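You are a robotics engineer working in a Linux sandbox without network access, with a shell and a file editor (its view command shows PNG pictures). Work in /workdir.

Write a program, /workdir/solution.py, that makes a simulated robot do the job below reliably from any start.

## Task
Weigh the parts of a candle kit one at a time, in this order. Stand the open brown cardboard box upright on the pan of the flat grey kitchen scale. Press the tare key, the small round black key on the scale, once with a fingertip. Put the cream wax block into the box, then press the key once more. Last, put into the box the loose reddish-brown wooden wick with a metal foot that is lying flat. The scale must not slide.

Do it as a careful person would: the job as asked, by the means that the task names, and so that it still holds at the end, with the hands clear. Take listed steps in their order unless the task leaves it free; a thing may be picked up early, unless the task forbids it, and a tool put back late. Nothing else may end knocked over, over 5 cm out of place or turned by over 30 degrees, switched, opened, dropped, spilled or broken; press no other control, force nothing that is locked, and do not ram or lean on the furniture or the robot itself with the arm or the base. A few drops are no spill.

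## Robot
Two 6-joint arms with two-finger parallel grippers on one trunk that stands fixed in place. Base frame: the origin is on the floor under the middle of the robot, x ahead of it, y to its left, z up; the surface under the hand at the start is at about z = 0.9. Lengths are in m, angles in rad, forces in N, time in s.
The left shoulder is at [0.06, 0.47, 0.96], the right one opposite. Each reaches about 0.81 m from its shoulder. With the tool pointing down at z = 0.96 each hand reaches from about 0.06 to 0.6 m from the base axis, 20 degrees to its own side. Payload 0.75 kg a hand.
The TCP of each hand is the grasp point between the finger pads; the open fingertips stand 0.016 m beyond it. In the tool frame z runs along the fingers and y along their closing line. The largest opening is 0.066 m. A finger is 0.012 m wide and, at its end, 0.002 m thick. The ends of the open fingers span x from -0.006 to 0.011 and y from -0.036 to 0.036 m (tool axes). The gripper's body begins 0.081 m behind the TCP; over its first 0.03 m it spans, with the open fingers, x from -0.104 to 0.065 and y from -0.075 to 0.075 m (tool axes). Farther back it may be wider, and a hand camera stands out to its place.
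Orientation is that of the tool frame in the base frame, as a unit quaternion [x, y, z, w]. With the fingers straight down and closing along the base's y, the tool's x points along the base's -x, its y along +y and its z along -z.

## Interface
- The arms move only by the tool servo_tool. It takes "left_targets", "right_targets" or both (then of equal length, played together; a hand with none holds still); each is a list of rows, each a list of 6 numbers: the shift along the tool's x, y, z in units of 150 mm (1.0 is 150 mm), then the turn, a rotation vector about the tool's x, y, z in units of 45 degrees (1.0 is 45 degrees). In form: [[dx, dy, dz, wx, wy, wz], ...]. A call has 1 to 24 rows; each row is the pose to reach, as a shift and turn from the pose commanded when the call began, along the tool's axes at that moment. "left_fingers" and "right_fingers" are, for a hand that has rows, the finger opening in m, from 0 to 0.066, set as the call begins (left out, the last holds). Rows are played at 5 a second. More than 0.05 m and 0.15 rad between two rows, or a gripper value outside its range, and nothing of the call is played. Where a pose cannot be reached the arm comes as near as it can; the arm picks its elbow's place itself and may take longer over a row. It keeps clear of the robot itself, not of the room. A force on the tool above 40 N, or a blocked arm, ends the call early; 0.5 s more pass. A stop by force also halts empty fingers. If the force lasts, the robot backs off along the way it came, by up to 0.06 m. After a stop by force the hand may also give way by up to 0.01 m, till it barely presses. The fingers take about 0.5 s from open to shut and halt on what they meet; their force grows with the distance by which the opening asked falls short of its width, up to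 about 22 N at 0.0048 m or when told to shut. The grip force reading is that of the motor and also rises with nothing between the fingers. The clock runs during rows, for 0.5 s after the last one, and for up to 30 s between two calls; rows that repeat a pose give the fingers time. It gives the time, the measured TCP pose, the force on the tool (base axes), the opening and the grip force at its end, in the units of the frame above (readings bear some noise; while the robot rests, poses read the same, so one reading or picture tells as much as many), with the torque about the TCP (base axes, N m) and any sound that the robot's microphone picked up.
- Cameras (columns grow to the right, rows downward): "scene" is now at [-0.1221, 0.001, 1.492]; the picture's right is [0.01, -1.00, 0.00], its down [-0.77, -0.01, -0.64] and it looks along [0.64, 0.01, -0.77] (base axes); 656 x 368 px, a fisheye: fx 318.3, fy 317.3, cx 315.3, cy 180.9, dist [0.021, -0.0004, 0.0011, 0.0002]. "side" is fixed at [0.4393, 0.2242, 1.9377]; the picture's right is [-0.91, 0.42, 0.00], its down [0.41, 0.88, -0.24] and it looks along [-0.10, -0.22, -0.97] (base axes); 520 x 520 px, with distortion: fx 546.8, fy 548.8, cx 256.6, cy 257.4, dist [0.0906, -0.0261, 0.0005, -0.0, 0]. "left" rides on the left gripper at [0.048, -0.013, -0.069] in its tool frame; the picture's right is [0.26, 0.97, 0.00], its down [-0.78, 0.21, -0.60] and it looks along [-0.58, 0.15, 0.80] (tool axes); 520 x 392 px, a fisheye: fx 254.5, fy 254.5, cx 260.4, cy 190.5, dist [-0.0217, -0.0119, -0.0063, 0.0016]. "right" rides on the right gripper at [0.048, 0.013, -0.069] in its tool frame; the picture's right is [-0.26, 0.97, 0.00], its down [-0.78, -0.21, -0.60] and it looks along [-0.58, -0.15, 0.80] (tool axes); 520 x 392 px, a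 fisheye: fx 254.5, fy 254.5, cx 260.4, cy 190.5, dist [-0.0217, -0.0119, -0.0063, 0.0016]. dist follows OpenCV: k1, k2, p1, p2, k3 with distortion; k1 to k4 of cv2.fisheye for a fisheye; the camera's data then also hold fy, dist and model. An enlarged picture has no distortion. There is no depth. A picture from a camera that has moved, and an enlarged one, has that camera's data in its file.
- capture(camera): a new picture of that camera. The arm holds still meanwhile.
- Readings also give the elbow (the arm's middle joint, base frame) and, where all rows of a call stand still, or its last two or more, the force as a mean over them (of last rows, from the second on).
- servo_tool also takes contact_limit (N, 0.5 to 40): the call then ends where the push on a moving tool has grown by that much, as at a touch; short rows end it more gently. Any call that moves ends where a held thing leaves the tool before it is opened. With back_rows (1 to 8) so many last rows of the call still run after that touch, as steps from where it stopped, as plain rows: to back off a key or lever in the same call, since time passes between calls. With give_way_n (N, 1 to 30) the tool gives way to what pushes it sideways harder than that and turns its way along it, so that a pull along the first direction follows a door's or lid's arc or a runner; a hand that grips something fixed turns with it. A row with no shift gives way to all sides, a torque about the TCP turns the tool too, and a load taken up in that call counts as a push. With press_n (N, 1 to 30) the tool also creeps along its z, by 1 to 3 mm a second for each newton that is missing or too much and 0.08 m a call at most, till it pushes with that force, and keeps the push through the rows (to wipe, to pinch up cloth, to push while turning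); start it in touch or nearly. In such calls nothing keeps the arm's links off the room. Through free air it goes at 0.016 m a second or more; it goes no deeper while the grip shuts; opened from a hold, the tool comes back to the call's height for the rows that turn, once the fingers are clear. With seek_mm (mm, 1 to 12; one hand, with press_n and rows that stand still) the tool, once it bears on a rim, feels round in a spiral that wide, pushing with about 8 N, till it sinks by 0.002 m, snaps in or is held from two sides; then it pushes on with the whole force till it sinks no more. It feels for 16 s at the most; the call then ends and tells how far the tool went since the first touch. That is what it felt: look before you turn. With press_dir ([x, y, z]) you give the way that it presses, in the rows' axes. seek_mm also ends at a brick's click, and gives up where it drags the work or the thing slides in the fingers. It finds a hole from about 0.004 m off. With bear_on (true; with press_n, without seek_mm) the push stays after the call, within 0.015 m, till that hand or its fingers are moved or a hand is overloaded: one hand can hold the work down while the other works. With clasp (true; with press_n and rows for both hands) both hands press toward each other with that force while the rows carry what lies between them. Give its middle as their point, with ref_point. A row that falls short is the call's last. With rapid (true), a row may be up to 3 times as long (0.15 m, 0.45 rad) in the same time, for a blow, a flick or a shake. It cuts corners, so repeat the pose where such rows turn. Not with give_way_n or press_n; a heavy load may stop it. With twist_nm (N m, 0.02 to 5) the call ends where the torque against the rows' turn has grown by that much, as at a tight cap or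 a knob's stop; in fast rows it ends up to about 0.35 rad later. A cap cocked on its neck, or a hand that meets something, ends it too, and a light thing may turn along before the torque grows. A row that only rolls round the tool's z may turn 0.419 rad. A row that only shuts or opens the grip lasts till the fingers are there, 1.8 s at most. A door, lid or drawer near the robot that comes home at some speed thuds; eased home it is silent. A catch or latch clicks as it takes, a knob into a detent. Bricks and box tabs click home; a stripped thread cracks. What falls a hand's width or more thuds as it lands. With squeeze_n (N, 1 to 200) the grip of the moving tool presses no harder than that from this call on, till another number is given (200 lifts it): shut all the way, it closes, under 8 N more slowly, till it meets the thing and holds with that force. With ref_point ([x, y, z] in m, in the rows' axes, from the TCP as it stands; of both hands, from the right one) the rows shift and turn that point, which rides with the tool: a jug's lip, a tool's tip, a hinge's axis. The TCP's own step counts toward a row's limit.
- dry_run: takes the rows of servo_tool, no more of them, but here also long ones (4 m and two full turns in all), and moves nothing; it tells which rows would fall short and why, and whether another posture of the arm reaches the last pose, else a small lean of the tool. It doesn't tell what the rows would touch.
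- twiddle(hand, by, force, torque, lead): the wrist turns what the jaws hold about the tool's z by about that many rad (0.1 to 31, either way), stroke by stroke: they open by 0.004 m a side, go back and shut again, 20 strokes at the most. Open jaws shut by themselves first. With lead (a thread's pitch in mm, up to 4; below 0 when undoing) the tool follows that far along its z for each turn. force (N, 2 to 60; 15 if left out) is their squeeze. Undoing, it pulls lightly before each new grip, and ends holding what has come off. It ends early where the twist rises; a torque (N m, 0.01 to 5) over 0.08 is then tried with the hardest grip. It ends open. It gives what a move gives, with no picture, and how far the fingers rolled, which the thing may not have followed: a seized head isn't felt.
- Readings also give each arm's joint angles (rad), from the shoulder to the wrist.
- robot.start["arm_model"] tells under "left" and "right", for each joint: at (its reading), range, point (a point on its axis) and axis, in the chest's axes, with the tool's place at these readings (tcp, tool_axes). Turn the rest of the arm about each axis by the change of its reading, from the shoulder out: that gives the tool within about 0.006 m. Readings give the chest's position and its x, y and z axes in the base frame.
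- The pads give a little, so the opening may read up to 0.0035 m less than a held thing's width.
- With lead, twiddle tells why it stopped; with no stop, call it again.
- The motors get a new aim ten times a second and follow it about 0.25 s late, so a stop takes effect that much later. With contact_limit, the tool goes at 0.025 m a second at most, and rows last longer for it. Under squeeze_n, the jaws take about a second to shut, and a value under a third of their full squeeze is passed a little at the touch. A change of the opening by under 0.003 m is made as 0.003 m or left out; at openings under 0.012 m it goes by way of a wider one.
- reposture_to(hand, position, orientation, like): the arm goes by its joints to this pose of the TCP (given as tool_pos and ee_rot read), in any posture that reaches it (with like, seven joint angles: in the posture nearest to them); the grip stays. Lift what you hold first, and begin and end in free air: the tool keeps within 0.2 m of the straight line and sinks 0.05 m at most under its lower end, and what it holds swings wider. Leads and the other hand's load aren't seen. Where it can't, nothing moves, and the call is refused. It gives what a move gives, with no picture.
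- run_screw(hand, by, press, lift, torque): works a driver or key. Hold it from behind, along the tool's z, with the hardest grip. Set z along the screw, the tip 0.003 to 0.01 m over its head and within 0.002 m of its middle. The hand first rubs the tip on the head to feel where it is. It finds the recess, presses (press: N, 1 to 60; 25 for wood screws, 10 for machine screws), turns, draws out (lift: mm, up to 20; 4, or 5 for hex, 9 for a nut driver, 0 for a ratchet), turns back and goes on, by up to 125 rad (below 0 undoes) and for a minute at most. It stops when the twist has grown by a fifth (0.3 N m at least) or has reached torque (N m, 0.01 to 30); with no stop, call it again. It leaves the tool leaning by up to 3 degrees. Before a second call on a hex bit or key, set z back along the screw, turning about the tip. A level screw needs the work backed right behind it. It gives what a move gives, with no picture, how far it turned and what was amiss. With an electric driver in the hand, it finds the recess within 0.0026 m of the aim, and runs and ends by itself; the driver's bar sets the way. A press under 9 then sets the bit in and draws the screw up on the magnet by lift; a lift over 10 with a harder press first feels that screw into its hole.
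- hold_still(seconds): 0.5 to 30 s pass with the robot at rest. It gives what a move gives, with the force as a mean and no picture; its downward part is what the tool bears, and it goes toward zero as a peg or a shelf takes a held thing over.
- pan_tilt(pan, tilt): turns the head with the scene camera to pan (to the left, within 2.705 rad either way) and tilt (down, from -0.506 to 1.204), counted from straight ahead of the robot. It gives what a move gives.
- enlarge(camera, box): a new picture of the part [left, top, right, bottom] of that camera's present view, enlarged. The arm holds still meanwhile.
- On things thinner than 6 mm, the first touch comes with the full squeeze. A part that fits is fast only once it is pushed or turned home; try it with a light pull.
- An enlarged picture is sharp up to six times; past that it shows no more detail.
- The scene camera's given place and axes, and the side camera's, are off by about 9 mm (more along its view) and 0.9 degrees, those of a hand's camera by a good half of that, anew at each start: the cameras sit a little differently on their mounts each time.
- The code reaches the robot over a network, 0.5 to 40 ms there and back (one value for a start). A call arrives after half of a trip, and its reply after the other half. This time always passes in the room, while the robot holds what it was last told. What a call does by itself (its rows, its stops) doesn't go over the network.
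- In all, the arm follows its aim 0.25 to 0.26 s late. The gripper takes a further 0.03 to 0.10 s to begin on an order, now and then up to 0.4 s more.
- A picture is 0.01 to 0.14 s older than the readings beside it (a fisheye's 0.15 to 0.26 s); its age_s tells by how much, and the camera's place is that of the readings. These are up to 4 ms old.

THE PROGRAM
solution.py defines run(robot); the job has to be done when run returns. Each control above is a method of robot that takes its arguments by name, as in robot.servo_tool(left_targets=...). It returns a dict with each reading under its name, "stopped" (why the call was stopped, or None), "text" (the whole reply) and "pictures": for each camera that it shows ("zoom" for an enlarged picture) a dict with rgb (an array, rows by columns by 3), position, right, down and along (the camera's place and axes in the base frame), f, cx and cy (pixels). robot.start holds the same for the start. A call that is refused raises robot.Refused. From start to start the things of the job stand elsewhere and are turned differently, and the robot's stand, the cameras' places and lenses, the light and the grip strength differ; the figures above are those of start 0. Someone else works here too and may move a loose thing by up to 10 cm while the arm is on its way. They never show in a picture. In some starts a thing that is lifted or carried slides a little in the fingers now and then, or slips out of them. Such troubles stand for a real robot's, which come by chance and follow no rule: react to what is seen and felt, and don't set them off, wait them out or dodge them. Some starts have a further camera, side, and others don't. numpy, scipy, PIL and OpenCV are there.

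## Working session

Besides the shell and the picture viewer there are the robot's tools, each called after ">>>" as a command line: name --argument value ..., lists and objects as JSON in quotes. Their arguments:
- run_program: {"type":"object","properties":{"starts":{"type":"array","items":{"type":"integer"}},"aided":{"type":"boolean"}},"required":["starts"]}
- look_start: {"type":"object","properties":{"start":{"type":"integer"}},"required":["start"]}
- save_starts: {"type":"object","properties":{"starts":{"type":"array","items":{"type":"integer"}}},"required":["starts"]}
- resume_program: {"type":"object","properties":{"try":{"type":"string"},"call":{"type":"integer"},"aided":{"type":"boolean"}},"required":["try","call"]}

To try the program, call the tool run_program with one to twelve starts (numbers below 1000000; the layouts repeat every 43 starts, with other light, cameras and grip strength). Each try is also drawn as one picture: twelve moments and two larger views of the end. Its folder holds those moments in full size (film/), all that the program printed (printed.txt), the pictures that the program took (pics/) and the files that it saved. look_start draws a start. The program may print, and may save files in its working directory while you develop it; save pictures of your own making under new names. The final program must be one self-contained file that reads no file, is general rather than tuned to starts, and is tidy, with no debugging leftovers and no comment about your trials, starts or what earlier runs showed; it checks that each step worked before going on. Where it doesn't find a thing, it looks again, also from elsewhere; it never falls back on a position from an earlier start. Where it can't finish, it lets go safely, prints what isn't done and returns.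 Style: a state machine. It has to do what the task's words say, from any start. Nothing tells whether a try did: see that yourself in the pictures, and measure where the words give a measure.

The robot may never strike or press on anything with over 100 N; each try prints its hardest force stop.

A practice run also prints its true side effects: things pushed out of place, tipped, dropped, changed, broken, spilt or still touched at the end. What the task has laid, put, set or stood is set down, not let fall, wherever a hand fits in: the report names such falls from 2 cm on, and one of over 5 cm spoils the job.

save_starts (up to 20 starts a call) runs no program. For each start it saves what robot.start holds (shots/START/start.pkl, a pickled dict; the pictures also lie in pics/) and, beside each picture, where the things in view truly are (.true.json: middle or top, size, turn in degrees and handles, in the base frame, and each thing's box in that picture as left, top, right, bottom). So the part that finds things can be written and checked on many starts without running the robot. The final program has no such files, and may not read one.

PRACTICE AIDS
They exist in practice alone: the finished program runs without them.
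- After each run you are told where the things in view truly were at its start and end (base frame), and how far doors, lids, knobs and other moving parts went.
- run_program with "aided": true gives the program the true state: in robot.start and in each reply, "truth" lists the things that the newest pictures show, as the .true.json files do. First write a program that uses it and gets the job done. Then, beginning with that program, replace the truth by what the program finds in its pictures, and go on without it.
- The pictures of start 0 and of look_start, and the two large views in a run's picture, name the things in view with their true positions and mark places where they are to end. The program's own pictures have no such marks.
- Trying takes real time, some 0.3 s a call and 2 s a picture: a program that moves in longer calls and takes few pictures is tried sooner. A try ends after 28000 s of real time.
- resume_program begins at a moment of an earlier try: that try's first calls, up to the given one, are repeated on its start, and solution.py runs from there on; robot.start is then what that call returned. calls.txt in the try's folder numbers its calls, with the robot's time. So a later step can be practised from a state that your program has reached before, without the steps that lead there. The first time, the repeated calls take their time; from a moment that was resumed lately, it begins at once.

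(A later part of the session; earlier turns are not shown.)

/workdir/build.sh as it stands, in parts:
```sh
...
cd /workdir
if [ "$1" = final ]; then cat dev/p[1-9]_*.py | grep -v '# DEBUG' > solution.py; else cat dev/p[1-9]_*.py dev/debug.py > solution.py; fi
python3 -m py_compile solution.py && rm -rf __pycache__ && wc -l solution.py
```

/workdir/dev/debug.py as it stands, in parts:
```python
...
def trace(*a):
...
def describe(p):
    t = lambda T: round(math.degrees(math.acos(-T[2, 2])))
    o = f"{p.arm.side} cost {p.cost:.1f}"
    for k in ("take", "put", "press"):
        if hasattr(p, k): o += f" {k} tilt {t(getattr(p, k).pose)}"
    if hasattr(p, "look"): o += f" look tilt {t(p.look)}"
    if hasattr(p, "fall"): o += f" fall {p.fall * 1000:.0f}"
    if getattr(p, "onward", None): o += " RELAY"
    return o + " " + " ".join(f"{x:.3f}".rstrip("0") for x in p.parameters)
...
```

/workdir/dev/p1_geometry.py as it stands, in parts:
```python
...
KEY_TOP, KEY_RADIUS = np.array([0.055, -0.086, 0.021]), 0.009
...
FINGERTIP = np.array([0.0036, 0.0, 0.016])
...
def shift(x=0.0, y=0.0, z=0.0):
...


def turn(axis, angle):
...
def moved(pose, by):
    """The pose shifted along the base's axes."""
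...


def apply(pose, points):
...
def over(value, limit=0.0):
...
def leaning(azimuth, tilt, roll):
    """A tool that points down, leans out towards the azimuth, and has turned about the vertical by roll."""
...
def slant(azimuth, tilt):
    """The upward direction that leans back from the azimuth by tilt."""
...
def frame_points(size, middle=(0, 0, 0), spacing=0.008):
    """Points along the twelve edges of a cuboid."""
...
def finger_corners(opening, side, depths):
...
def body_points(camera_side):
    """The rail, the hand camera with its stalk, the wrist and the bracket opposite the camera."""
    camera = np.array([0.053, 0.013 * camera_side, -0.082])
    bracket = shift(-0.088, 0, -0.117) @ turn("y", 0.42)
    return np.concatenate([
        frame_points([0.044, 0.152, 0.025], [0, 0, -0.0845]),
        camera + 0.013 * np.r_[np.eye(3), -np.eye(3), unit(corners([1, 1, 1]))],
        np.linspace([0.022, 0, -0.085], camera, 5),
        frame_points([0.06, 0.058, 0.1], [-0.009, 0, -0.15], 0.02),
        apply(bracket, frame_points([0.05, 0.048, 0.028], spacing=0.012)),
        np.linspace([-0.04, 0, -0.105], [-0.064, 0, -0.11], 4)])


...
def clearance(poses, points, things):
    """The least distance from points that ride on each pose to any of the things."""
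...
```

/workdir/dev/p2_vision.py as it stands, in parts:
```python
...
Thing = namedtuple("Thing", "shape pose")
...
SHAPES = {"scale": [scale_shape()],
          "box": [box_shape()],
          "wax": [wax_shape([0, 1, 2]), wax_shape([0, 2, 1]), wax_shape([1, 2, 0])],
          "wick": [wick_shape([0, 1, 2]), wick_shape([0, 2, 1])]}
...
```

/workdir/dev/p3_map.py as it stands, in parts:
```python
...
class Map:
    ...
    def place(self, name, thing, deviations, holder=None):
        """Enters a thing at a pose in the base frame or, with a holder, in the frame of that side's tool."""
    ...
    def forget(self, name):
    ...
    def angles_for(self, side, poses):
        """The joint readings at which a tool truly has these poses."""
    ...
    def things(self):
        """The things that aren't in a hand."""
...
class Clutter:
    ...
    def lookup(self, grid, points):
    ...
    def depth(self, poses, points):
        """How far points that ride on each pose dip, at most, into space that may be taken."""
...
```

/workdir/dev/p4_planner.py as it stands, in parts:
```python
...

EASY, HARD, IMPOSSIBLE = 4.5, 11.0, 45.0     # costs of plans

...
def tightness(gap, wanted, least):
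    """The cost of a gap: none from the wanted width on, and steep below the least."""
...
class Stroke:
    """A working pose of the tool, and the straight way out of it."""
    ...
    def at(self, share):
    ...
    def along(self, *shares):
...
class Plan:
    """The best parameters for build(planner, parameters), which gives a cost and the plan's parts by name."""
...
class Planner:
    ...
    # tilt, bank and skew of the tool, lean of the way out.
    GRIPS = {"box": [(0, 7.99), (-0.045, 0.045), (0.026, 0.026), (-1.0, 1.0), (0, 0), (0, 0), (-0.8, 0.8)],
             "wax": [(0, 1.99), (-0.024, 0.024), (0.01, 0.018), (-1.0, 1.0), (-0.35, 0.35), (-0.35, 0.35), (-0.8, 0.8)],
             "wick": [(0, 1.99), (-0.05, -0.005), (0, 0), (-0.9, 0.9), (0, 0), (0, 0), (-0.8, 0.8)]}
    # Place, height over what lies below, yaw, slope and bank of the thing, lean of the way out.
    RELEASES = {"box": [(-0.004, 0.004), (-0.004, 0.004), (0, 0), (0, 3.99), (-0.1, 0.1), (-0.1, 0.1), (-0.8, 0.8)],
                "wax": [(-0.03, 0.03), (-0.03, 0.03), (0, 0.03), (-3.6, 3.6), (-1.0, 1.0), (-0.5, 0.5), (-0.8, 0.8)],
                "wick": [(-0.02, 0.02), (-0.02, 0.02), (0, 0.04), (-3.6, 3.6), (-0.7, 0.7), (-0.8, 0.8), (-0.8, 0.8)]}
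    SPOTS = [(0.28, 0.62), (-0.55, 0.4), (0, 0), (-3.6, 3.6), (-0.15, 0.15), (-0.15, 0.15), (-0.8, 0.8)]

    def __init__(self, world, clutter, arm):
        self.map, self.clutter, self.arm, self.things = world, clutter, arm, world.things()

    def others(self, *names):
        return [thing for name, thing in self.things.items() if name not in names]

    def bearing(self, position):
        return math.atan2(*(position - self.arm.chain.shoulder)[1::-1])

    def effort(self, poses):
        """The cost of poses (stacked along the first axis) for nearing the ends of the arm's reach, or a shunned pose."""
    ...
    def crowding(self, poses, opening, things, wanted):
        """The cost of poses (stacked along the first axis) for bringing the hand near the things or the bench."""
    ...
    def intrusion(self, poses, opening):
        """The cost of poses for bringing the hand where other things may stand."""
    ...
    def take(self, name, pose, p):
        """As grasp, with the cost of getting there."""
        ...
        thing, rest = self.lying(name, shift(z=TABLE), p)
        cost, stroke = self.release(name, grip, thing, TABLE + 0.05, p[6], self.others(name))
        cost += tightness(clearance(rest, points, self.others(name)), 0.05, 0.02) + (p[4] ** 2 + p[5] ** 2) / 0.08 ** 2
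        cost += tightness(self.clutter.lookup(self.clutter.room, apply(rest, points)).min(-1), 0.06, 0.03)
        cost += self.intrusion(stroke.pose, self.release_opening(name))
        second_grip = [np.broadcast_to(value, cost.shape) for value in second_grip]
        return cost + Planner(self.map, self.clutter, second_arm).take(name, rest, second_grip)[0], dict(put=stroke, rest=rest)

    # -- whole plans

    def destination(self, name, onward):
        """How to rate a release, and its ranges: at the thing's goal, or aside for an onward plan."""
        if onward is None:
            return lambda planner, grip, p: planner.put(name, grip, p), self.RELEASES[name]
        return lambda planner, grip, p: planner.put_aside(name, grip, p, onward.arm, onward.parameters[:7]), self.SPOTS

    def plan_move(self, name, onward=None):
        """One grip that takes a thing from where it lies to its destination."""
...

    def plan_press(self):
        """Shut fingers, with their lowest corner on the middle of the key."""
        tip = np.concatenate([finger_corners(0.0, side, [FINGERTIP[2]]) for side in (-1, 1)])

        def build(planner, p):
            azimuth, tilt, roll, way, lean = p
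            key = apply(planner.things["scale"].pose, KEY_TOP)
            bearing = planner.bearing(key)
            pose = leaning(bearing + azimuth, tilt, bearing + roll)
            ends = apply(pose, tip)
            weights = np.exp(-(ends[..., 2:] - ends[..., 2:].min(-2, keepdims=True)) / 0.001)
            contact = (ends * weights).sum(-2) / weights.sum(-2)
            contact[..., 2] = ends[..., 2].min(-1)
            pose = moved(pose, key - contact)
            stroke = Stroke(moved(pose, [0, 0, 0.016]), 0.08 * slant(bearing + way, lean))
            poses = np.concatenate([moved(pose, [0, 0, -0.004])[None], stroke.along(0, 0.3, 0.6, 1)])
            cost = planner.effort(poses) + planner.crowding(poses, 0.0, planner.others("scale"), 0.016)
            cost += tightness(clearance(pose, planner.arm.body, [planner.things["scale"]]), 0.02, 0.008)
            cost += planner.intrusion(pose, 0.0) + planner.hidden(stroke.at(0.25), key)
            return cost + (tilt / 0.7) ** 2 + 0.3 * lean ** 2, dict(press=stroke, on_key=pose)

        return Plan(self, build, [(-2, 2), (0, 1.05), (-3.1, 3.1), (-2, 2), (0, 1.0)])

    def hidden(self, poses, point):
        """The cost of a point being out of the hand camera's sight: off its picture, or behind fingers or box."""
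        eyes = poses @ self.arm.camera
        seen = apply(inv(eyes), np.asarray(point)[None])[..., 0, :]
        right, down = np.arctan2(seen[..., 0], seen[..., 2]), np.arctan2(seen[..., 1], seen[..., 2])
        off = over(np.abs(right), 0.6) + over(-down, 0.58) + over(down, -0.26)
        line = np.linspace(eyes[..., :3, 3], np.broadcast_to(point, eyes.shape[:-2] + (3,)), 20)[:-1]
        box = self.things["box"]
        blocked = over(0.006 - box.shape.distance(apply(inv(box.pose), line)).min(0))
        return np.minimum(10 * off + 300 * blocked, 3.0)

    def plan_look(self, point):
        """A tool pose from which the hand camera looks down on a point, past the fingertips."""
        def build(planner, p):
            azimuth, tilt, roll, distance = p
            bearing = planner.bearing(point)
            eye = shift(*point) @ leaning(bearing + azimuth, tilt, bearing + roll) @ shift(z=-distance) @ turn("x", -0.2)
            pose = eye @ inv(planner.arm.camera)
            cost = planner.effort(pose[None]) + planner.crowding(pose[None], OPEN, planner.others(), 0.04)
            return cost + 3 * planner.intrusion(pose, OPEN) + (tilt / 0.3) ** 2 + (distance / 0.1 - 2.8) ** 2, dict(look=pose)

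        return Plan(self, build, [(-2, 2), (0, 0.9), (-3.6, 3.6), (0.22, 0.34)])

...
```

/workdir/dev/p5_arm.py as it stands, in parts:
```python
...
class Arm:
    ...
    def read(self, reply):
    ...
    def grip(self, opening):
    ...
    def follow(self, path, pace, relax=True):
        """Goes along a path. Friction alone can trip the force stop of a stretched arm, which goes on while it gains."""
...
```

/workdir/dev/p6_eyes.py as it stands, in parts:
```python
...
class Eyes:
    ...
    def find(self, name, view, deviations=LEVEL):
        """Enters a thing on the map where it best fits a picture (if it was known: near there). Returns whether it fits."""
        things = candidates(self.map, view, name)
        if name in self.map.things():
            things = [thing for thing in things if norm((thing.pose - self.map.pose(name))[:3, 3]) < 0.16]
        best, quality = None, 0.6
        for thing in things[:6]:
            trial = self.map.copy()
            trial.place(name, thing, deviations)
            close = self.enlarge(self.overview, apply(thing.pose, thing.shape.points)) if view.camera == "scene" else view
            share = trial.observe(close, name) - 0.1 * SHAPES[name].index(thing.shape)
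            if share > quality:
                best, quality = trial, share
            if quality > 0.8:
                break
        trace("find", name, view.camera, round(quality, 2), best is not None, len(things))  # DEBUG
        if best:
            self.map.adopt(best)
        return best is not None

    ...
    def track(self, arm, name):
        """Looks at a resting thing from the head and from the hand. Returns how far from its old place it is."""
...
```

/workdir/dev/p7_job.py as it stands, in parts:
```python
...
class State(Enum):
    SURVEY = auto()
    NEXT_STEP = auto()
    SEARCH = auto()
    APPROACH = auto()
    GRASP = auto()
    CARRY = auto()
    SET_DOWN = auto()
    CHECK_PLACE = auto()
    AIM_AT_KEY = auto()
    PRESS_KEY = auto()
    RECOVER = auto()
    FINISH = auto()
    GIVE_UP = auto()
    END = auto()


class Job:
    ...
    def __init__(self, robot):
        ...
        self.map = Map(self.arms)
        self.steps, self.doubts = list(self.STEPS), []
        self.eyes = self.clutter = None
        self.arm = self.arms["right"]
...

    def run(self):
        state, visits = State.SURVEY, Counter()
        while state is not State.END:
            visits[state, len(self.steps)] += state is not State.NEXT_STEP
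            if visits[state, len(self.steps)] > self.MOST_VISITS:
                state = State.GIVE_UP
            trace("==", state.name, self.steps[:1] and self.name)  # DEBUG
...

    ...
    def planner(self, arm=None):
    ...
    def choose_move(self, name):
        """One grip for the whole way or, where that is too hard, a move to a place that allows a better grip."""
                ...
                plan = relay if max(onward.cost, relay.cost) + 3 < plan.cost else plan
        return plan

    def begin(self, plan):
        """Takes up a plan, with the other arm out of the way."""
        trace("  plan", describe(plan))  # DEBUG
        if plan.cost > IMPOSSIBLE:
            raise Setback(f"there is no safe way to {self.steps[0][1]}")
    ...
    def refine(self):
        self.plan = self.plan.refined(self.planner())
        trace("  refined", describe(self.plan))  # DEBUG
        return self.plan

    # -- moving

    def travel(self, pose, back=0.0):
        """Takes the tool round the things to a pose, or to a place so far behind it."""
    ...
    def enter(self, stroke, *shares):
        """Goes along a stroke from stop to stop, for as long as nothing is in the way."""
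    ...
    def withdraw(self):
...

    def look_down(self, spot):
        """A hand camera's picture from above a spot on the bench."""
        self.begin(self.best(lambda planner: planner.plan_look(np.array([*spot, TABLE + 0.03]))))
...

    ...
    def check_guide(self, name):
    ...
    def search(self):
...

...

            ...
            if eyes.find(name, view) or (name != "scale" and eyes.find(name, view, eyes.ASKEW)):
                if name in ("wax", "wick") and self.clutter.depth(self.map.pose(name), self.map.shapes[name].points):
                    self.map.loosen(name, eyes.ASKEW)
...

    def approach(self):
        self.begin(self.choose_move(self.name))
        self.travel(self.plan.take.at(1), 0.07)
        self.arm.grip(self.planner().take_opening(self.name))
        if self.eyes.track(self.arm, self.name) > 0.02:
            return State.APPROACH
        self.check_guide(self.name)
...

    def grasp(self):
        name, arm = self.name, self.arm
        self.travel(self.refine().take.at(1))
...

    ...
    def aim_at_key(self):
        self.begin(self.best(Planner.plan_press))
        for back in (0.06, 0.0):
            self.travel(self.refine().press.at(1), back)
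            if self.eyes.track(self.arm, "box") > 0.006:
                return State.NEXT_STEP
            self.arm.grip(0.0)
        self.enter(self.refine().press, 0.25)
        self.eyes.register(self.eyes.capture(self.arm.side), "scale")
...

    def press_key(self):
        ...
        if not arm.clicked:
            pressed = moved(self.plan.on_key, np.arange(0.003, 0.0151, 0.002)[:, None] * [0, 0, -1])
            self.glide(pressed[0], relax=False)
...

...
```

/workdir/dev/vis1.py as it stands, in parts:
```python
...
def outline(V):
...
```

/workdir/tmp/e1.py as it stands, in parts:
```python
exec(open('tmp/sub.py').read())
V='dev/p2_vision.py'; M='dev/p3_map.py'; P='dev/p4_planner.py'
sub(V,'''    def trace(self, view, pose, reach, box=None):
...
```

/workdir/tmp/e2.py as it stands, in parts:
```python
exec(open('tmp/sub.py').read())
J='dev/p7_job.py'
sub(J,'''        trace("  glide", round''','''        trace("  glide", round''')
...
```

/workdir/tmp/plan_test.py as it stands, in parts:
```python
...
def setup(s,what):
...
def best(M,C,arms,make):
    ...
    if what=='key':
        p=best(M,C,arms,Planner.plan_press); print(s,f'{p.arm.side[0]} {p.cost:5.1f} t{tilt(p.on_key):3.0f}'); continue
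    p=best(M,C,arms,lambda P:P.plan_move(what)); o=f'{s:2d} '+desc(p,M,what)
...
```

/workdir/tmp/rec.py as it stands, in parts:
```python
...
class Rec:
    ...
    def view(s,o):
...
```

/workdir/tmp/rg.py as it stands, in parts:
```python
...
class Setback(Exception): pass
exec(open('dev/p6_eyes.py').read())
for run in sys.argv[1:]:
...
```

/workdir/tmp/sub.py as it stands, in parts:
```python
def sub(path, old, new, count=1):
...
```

```bash
cd /workdir
cat > tmp/e3.py <<'E'
exec(open('tmp/sub.py').read())
J='dev/p7_job.py'; P='dev/p4_planner.py'
sub('dev/p1_geometry.py','frame_points([0.06, 0.058, 0.1], [-0.009, 0, -0.15], 0.02)','frame_points([0.064, 0.06, 0.1], [-0.007, 0, -0.15], 0.015)')
sub(P,'''    def plan_press(self):
        """Shut fingers, with their lowest corner on the middle of the key."""
        tip = np.concatenate([finger_corners(0.0, side, [FINGERTIP[2]]) for side in (-1, 1)])

        def build(planner, p):
            azimuth, tilt, roll, way, lean = p
            key = apply(planner.things["scale"].pose, KEY_TOP)
            bearing = planner.bearing(key)
            pose = leaning(bearing + azimuth, tilt, bearing + roll)
            ends = apply(pose, tip)
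            weights = np.exp(-(ends[..., 2:] - ends[..., 2:].min(-2, keepdims=True)) / 0.001)
            contact = (ends * weights).sum(-2) / weights.sum(-2)
            contact[..., 2] = ends[..., 2].min(-1)
            pose = moved(pose, key - contact)
            stroke = Stroke(moved(pose, [0, 0, 0.016]), 0.08 * slant(bearing + way, lean))
            poses = np.concatenate([moved(pose, [0, 0, -0.004])[None], stroke.along(0, 0.3, 0.6, 1)])
            cost = planner.effort(poses) + planner.crowding(poses, 0.0, planner.others("scale"), 0.016)
            cost += tightness(clearance(pose, planner.arm.body, [planner.things["scale"]]), 0.02, 0.008)
            cost += planner.intrusion(pose, 0.0) + planner.hidden(stroke.at(0.25), key)
            return cost + (tilt / 0.7) ** 2 + 0.3 * lean ** 2, dict(press=stroke, on_key=pose)

        return Plan(self, build, [(-2, 2), (0, 1.05), (-3.1, 3.1), (-2, 2), (0, 1.0)])
''','''    def plan_press(self):
        def build(planner, p):
            cost, stroke, contact = planner.touch("scale", KEY_TOP, p)
            return cost, dict(press=stroke, contact=contact)

        return Plan(self, build, self.TOUCHES)

    def plan_drag(self, name):
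        """A fingertip on top of a thing that is hard to grip, to draw it to where that is easier."""
        def build(planner, p):
            (shape, pose), others, outline = planner.things[name], planner.others(name), planner.map.shapes[name].outlines[0]
            cost, stroke, contact = planner.touch(name, [0, 0, outline.points[:, 2].max() + outline.rounding], p[:5])
            pull = p[5, ..., None] * slant(p[6], 0 * p[6] + math.pi / 2)
            tools, places = (np.stack([moved(start, share * pull) for share in (0.3, 0.65, 1)]) for start in (contact, pose))
            cost += planner.effort(tools) + planner.crowding(tools, 0.0, others, 0.016) + (p[5] / 0.07) ** 2
            cost += tightness(clearance(places, shape.points, others).min(0), 0.025, 0.008)
            cost += tightness(planner.clutter.lookup(planner.clutter.room, apply(places[-1], shape.points)).min(-1), 0.03, 0)
            cost += planner.take(name, places[-1], p[7:])[0]
            return cost, dict(press=stroke, contact=contact, pull=pull, rest=places[-1])

        return Plan(self, build, self.TOUCHES + [(0.04, 0.14), (-1.9, 1.9)] + self.GRIPS[name])
''')
sub(P,'''    # -- whole plans
''','''    # -- touching

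    def touch(self, name, spot, p):
        """Shut fingers with their lowest corner on a spot of a thing: the cost, a stroke that ends above it, the pose."""
        azimuth, tilt, roll, way, lean = p
        point = apply(self.things[name].pose, spot)
        bearing = self.bearing(point)
        pose = leaning(bearing + azimuth, tilt, bearing + roll)
        ends = apply(pose, np.concatenate([finger_corners(0.0, side, [FINGERTIP[2]]) for side in (-1, 1)]))
        weights = np.exp(-(ends[..., 2:] - ends[..., 2:].min(-2, keepdims=True)) / 0.001)
        corner = (ends * weights).sum(-2) / weights.sum(-2)
        corner[..., 2] = ends[..., 2].min(-1)
        pose = moved(pose, point - corner)
        stroke = Stroke(moved(pose, [0, 0, 0.016]), 0.08 * slant(bearing + way, lean))
        poses = np.concatenate([moved(pose, [0, 0, -0.004])[None], stroke.along(0, 0.3, 0.6, 1)])
        cost = self.effort(poses) + self.crowding(poses, 0.0, self.others(name), 0.016)
        cost += tightness(clearance(pose, self.arm.body, [self.things[name]]), 0.02, 0.008)
        cost += self.intrusion(pose, 0.0) + self.hidden(stroke.at(0.25), point)
        return cost + (tilt / 0.7) ** 2 + 0.3 * lean ** 2, stroke, pose

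    def hidden(self, poses, point):
        """The cost of a point being out of the hand camera's sight: off its picture, or behind fingers or box."""
        eyes = poses @ self.arm.camera
        seen = apply(inv(eyes), np.asarray(point)[None])[..., 0, :]
        right, down = np.arctan2(seen[..., 0], seen[..., 2]), np.arctan2(seen[..., 1], seen[..., 2])
        off = over(np.abs(right), 0.6) + over(-down, 0.58) + over(down, -0.26)
        line = np.linspace(eyes[..., :3, 3], np.broadcast_to(point, eyes.shape[:-2] + (3,)), 20)[:-1]
        box = self.things["box"]
        blocked = over(0.006 - box.shape.distance(apply(inv(box.pose), line)).min(0))
        return np.minimum(10 * off + 300 * blocked, 3.0)

    # -- whole plans
''')
s=open(P).read(); i=s.rindex('    def hidden('); j=s.index('    def plan_look'); open(P,'w').write(s[:i]+s[j:])
sub(P,'''    def __init__(self, world, clutter, arm):''','''    # Azimuth, tilt and roll of the tool, azimuth and lean of the way out.
    TOUCHES = [(-2, 2), (0, 1.15), (-3.1, 3.1), (-2, 2), (0, 1.0)]

    def __init__(self, world, clutter, arm):''')
sub(P,'''(-0.15, 0.15), (-0.8, 0.8)]

    # Azimuth''','''(-0.15, 0.15), (-0.8, 0.8)]
    # Azimuth''')
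sub(P,'EASY, HARD, IMPOSSIBLE = 4.5, 11.0, 45.0','EASY, HARD, RISKY, IMPOSSIBLE = 4.5, 11.0, 18.0, 45.0')
s=open(J).read(); open(J,'w').write(s.replace('plan.on_key','plan.contact'))
sub(J,'''        return plan

    def begin(self, plan):
        """Takes up a plan, with the other arm out of the way."""
        trace("  plan", describe(plan))  # DEBUG
''','''        if plan.cost > RISKY and name != "box" and self.visits[State.DRAG, len(self.steps)] < 3:
            drag = self.best(lambda planner: planner.plan_drag(name))
            trace("  else", describe(plan), "drag", round(drag.cost, 1))  # DEBUG
            plan = drag if drag.cost + 3 < plan.cost else plan
        return plan

    def begin(self, plan):
        """Takes up a plan, with the other arm out of the way."""
        trace("  plan", describe(plan))  # DEBUG
''')
sub(J,'''        trace("  refined", describe(self.plan))  # DEBUG
''','''        trace("  refined", describe(self.plan))  # DEBUG
        if self.plan.cost > IMPOSSIBLE:
            raise Setback(f"the planned way to {self.steps[0][1]} is no longer safe")
''')
sub(J,'''        state, visits = State.SURVEY, Counter()
        while state is not State.END:
            visits[state, len(self.steps)] += state is not State.NEXT_STEP
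            if visits[state, len(self.steps)] > self.MOST_VISITS:
''','''        state = State.SURVEY
        while state is not State.END:
            self.visits[state, len(self.steps)] += state is not State.NEXT_STEP
            if self.visits[state, len(self.steps)] > self.MOST_VISITS:
''')
sub(J,'''        self.steps, self.doubts = list(self.STEPS), []
''','''        self.steps, self.doubts, self.visits = list(self.STEPS), [], Counter()
''')
sub(J,'''    GRASP = auto()
''','''    DRAG = auto()
    GRASP = auto()
''')
sub(J,'''        self.begin(self.choose_move(self.name))
        self.travel(self.plan.take.at(1), 0.07)
''','''        self.begin(self.choose_move(self.name))
        if hasattr(self.plan, "pull"):
            return State.DRAG
        self.travel(self.plan.take.at(1), 0.07)
''')
sub(J,'''    def grasp(self):
''','''    def drag(self):
        name, arm = self.name, self.arm
        if not self.hover(name):
            return State.APPROACH
        self.check_guide(name)
        self.enter(self.refine().press, 0)
        way = moved(self.plan.contact, np.linspace(0, 1, 10)[:, None] * self.plan.pull - [0, 0, 0.01])
        arm.follow(self.map.angles_for(arm.side, way), self.SLOW)
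        self.stroke = Stroke(moved(self.stroke.pose, self.plan.pull), self.stroke.out)
        self.withdraw()
        self.map.forget(name)
        return State.NEXT_STEP

    def grasp(self):
''')
sub(J,'''        for back in (0.06, 0.0):
            self.travel(self.refine().press.at(1), back)
            if self.eyes.track(self.arm, "box") > 0.006:
                return State.NEXT_STEP
            self.arm.grip(0.0)
''','''        if not self.hover("box"):
            return State.NEXT_STEP
''')
sub(J,'''    def look_down(self, spot):
''','''    def hover(self, name):
        """Brings the fingers, shut, to the start of a planned touch. Returns whether a thing stays in its place meanwhile."""
        self.travel(self.plan.press.at(1), 0.06)
        if self.eyes.track(self.arm, name) > 0.008:
            return False
        self.arm.grip(0.0)
        self.travel(self.refine().press.at(1))
        return self.eyes.track(self.arm, name) < 0.008

    def look_down(self, spot):
''')
sub(J,'''self.clutter.depth(self.map.pose(name), self.map.shapes[name].points):''','''self.clutter.lookup(self.clutter.heights, self.map.pose(name)[:3, 3]):''')
sub('dev/p6_eyes.py','''        best, quality = None, 0.6
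''','''        best, quality = None, 0.6 if view.camera == "scene" else 0.45
''')
sub('dev/debug.py','''    if hasattr(p, "look")''','''    if hasattr(p, "pull"): o += " DRAG"
    if hasattr(p, "look")''')
E
python3 tmp/e3.py; ./build.sh; sed -i 's/p.on_key/p.contact/' tmp/plan_test.py; cat > tmp/drag_test.py <<'E'
import sys
a=sys.argv; __name__='x'; exec(open('tmp/plan_test.py').read())
for c in a[1:]:
    s,x,y,yaw=map(float,c.split(',')); M,C,arms=setup(int(s),'wax'); C.room[:]=1; t=time.time()
    M.place('wax',Thing(SHAPES['wax'][0],shift(x,y,.914)@turn('z',math.radians(yaw))),np.ones(6))
    p=best(M,C,arms,lambda P:P.plan_move('wax')); d=best(M,C,arms,lambda P:P.plan_drag('wax'))
    print(c,'direct %.0f drag %.1f'%(p.cost,d.cost),d.arm.side,'tilt %.0f'%tilt(d.contact),d.pull*1000,'%.0fs'%(time.time()-t),flush=True)
E
(python3 tmp/drag_test.py 13,0.648,-0.09,143 13,0.664,-0.053,151 37,0.708,-0.234,-86 26,0.689,-0.196,-60 11,0.661,-0.147,112 > tmp/a.txt & python3 tmp/drag_test.py 35,0.721,-0.130,102 35,0.692,-0.177,110 37,0.799,-0.195,-90 37,0.740,-0.279,-83 > tmp/b.txt; wait); cat tmp/a.txt tmp/b.txt
```

```text
1805 solution.py
13,0.648,-0.09,143 direct 18 drag 4.6 right tilt 44 [-53.17 -90.64   0.  ] 109s
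13,0.664,-0.053,151 direct 42 drag 6.1 right tilt 53 [ -34.3  -104.36    0.  ] 132s
37,0.708,-0.234,-86 direct 16 drag 4.2 right tilt 41 [-85.76 -36.29   0.  ] 52s
26,0.689,-0.196,-60 direct 35 drag 5.1 right tilt 40 [-70.07 -87.08   0.  ] 118s
11,0.661,-0.147,112 direct 26 drag 4.6 right tilt 39 [-92.08 -64.65   0.  ] 108s
35,0.721,-0.130,102 direct 171 drag 8.0 right tilt 58 [-112.44  -19.97    0.  ] 108s
35,0.692,-0.177,110 direct 73 drag 5.4 right tilt 43 [-115.39  -39.13    0.  ] 106s
37,0.799,-0.195,-90 direct 319 drag 45.7 right tilt 66 [-132.91   44.      0.  ] 110s
37,0.740,-0.279,-83 direct 76 drag 5.7 right tilt 46 [-120.07  -13.61    0.  ] 122s
```

```bash
cd /workdir; ls; wc -l dev/*.py solution.py; ls runs | tail -20
```

```text
build.sh
dev
m.py
montage.py
pics
runs
shots
solution.py
start0
survey.py
tmp
    43 dev/base0.py
    39 dev/base1.py
    86 dev/debug.py
   226 dev/p1_geometry.py
   215 dev/p2_vision.py
   272 dev/p3_map.py
   366 dev/p4_planner.py
   100 dev/p5_arm.py
   125 dev/p6_eyes.py
   415 dev/p7_job.py
    27 dev/vis0.py
    37 dev/vis1.py
    26 dev/x_data.py
    39 dev/x_drv.py
    22 dev/x_ik.py
    26 dev/x_rail.py
  1805 solution.py
  3869 total
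017_start96
017_start98
018_start91
019_start123
019_start126
019_start88
019_start90
019_start91
019_start92
020_start101
020_start102
020_start104
020_start105
020_start106
020_start107
020_start108
020_start93
020_start95
020_start97
020_start99
```

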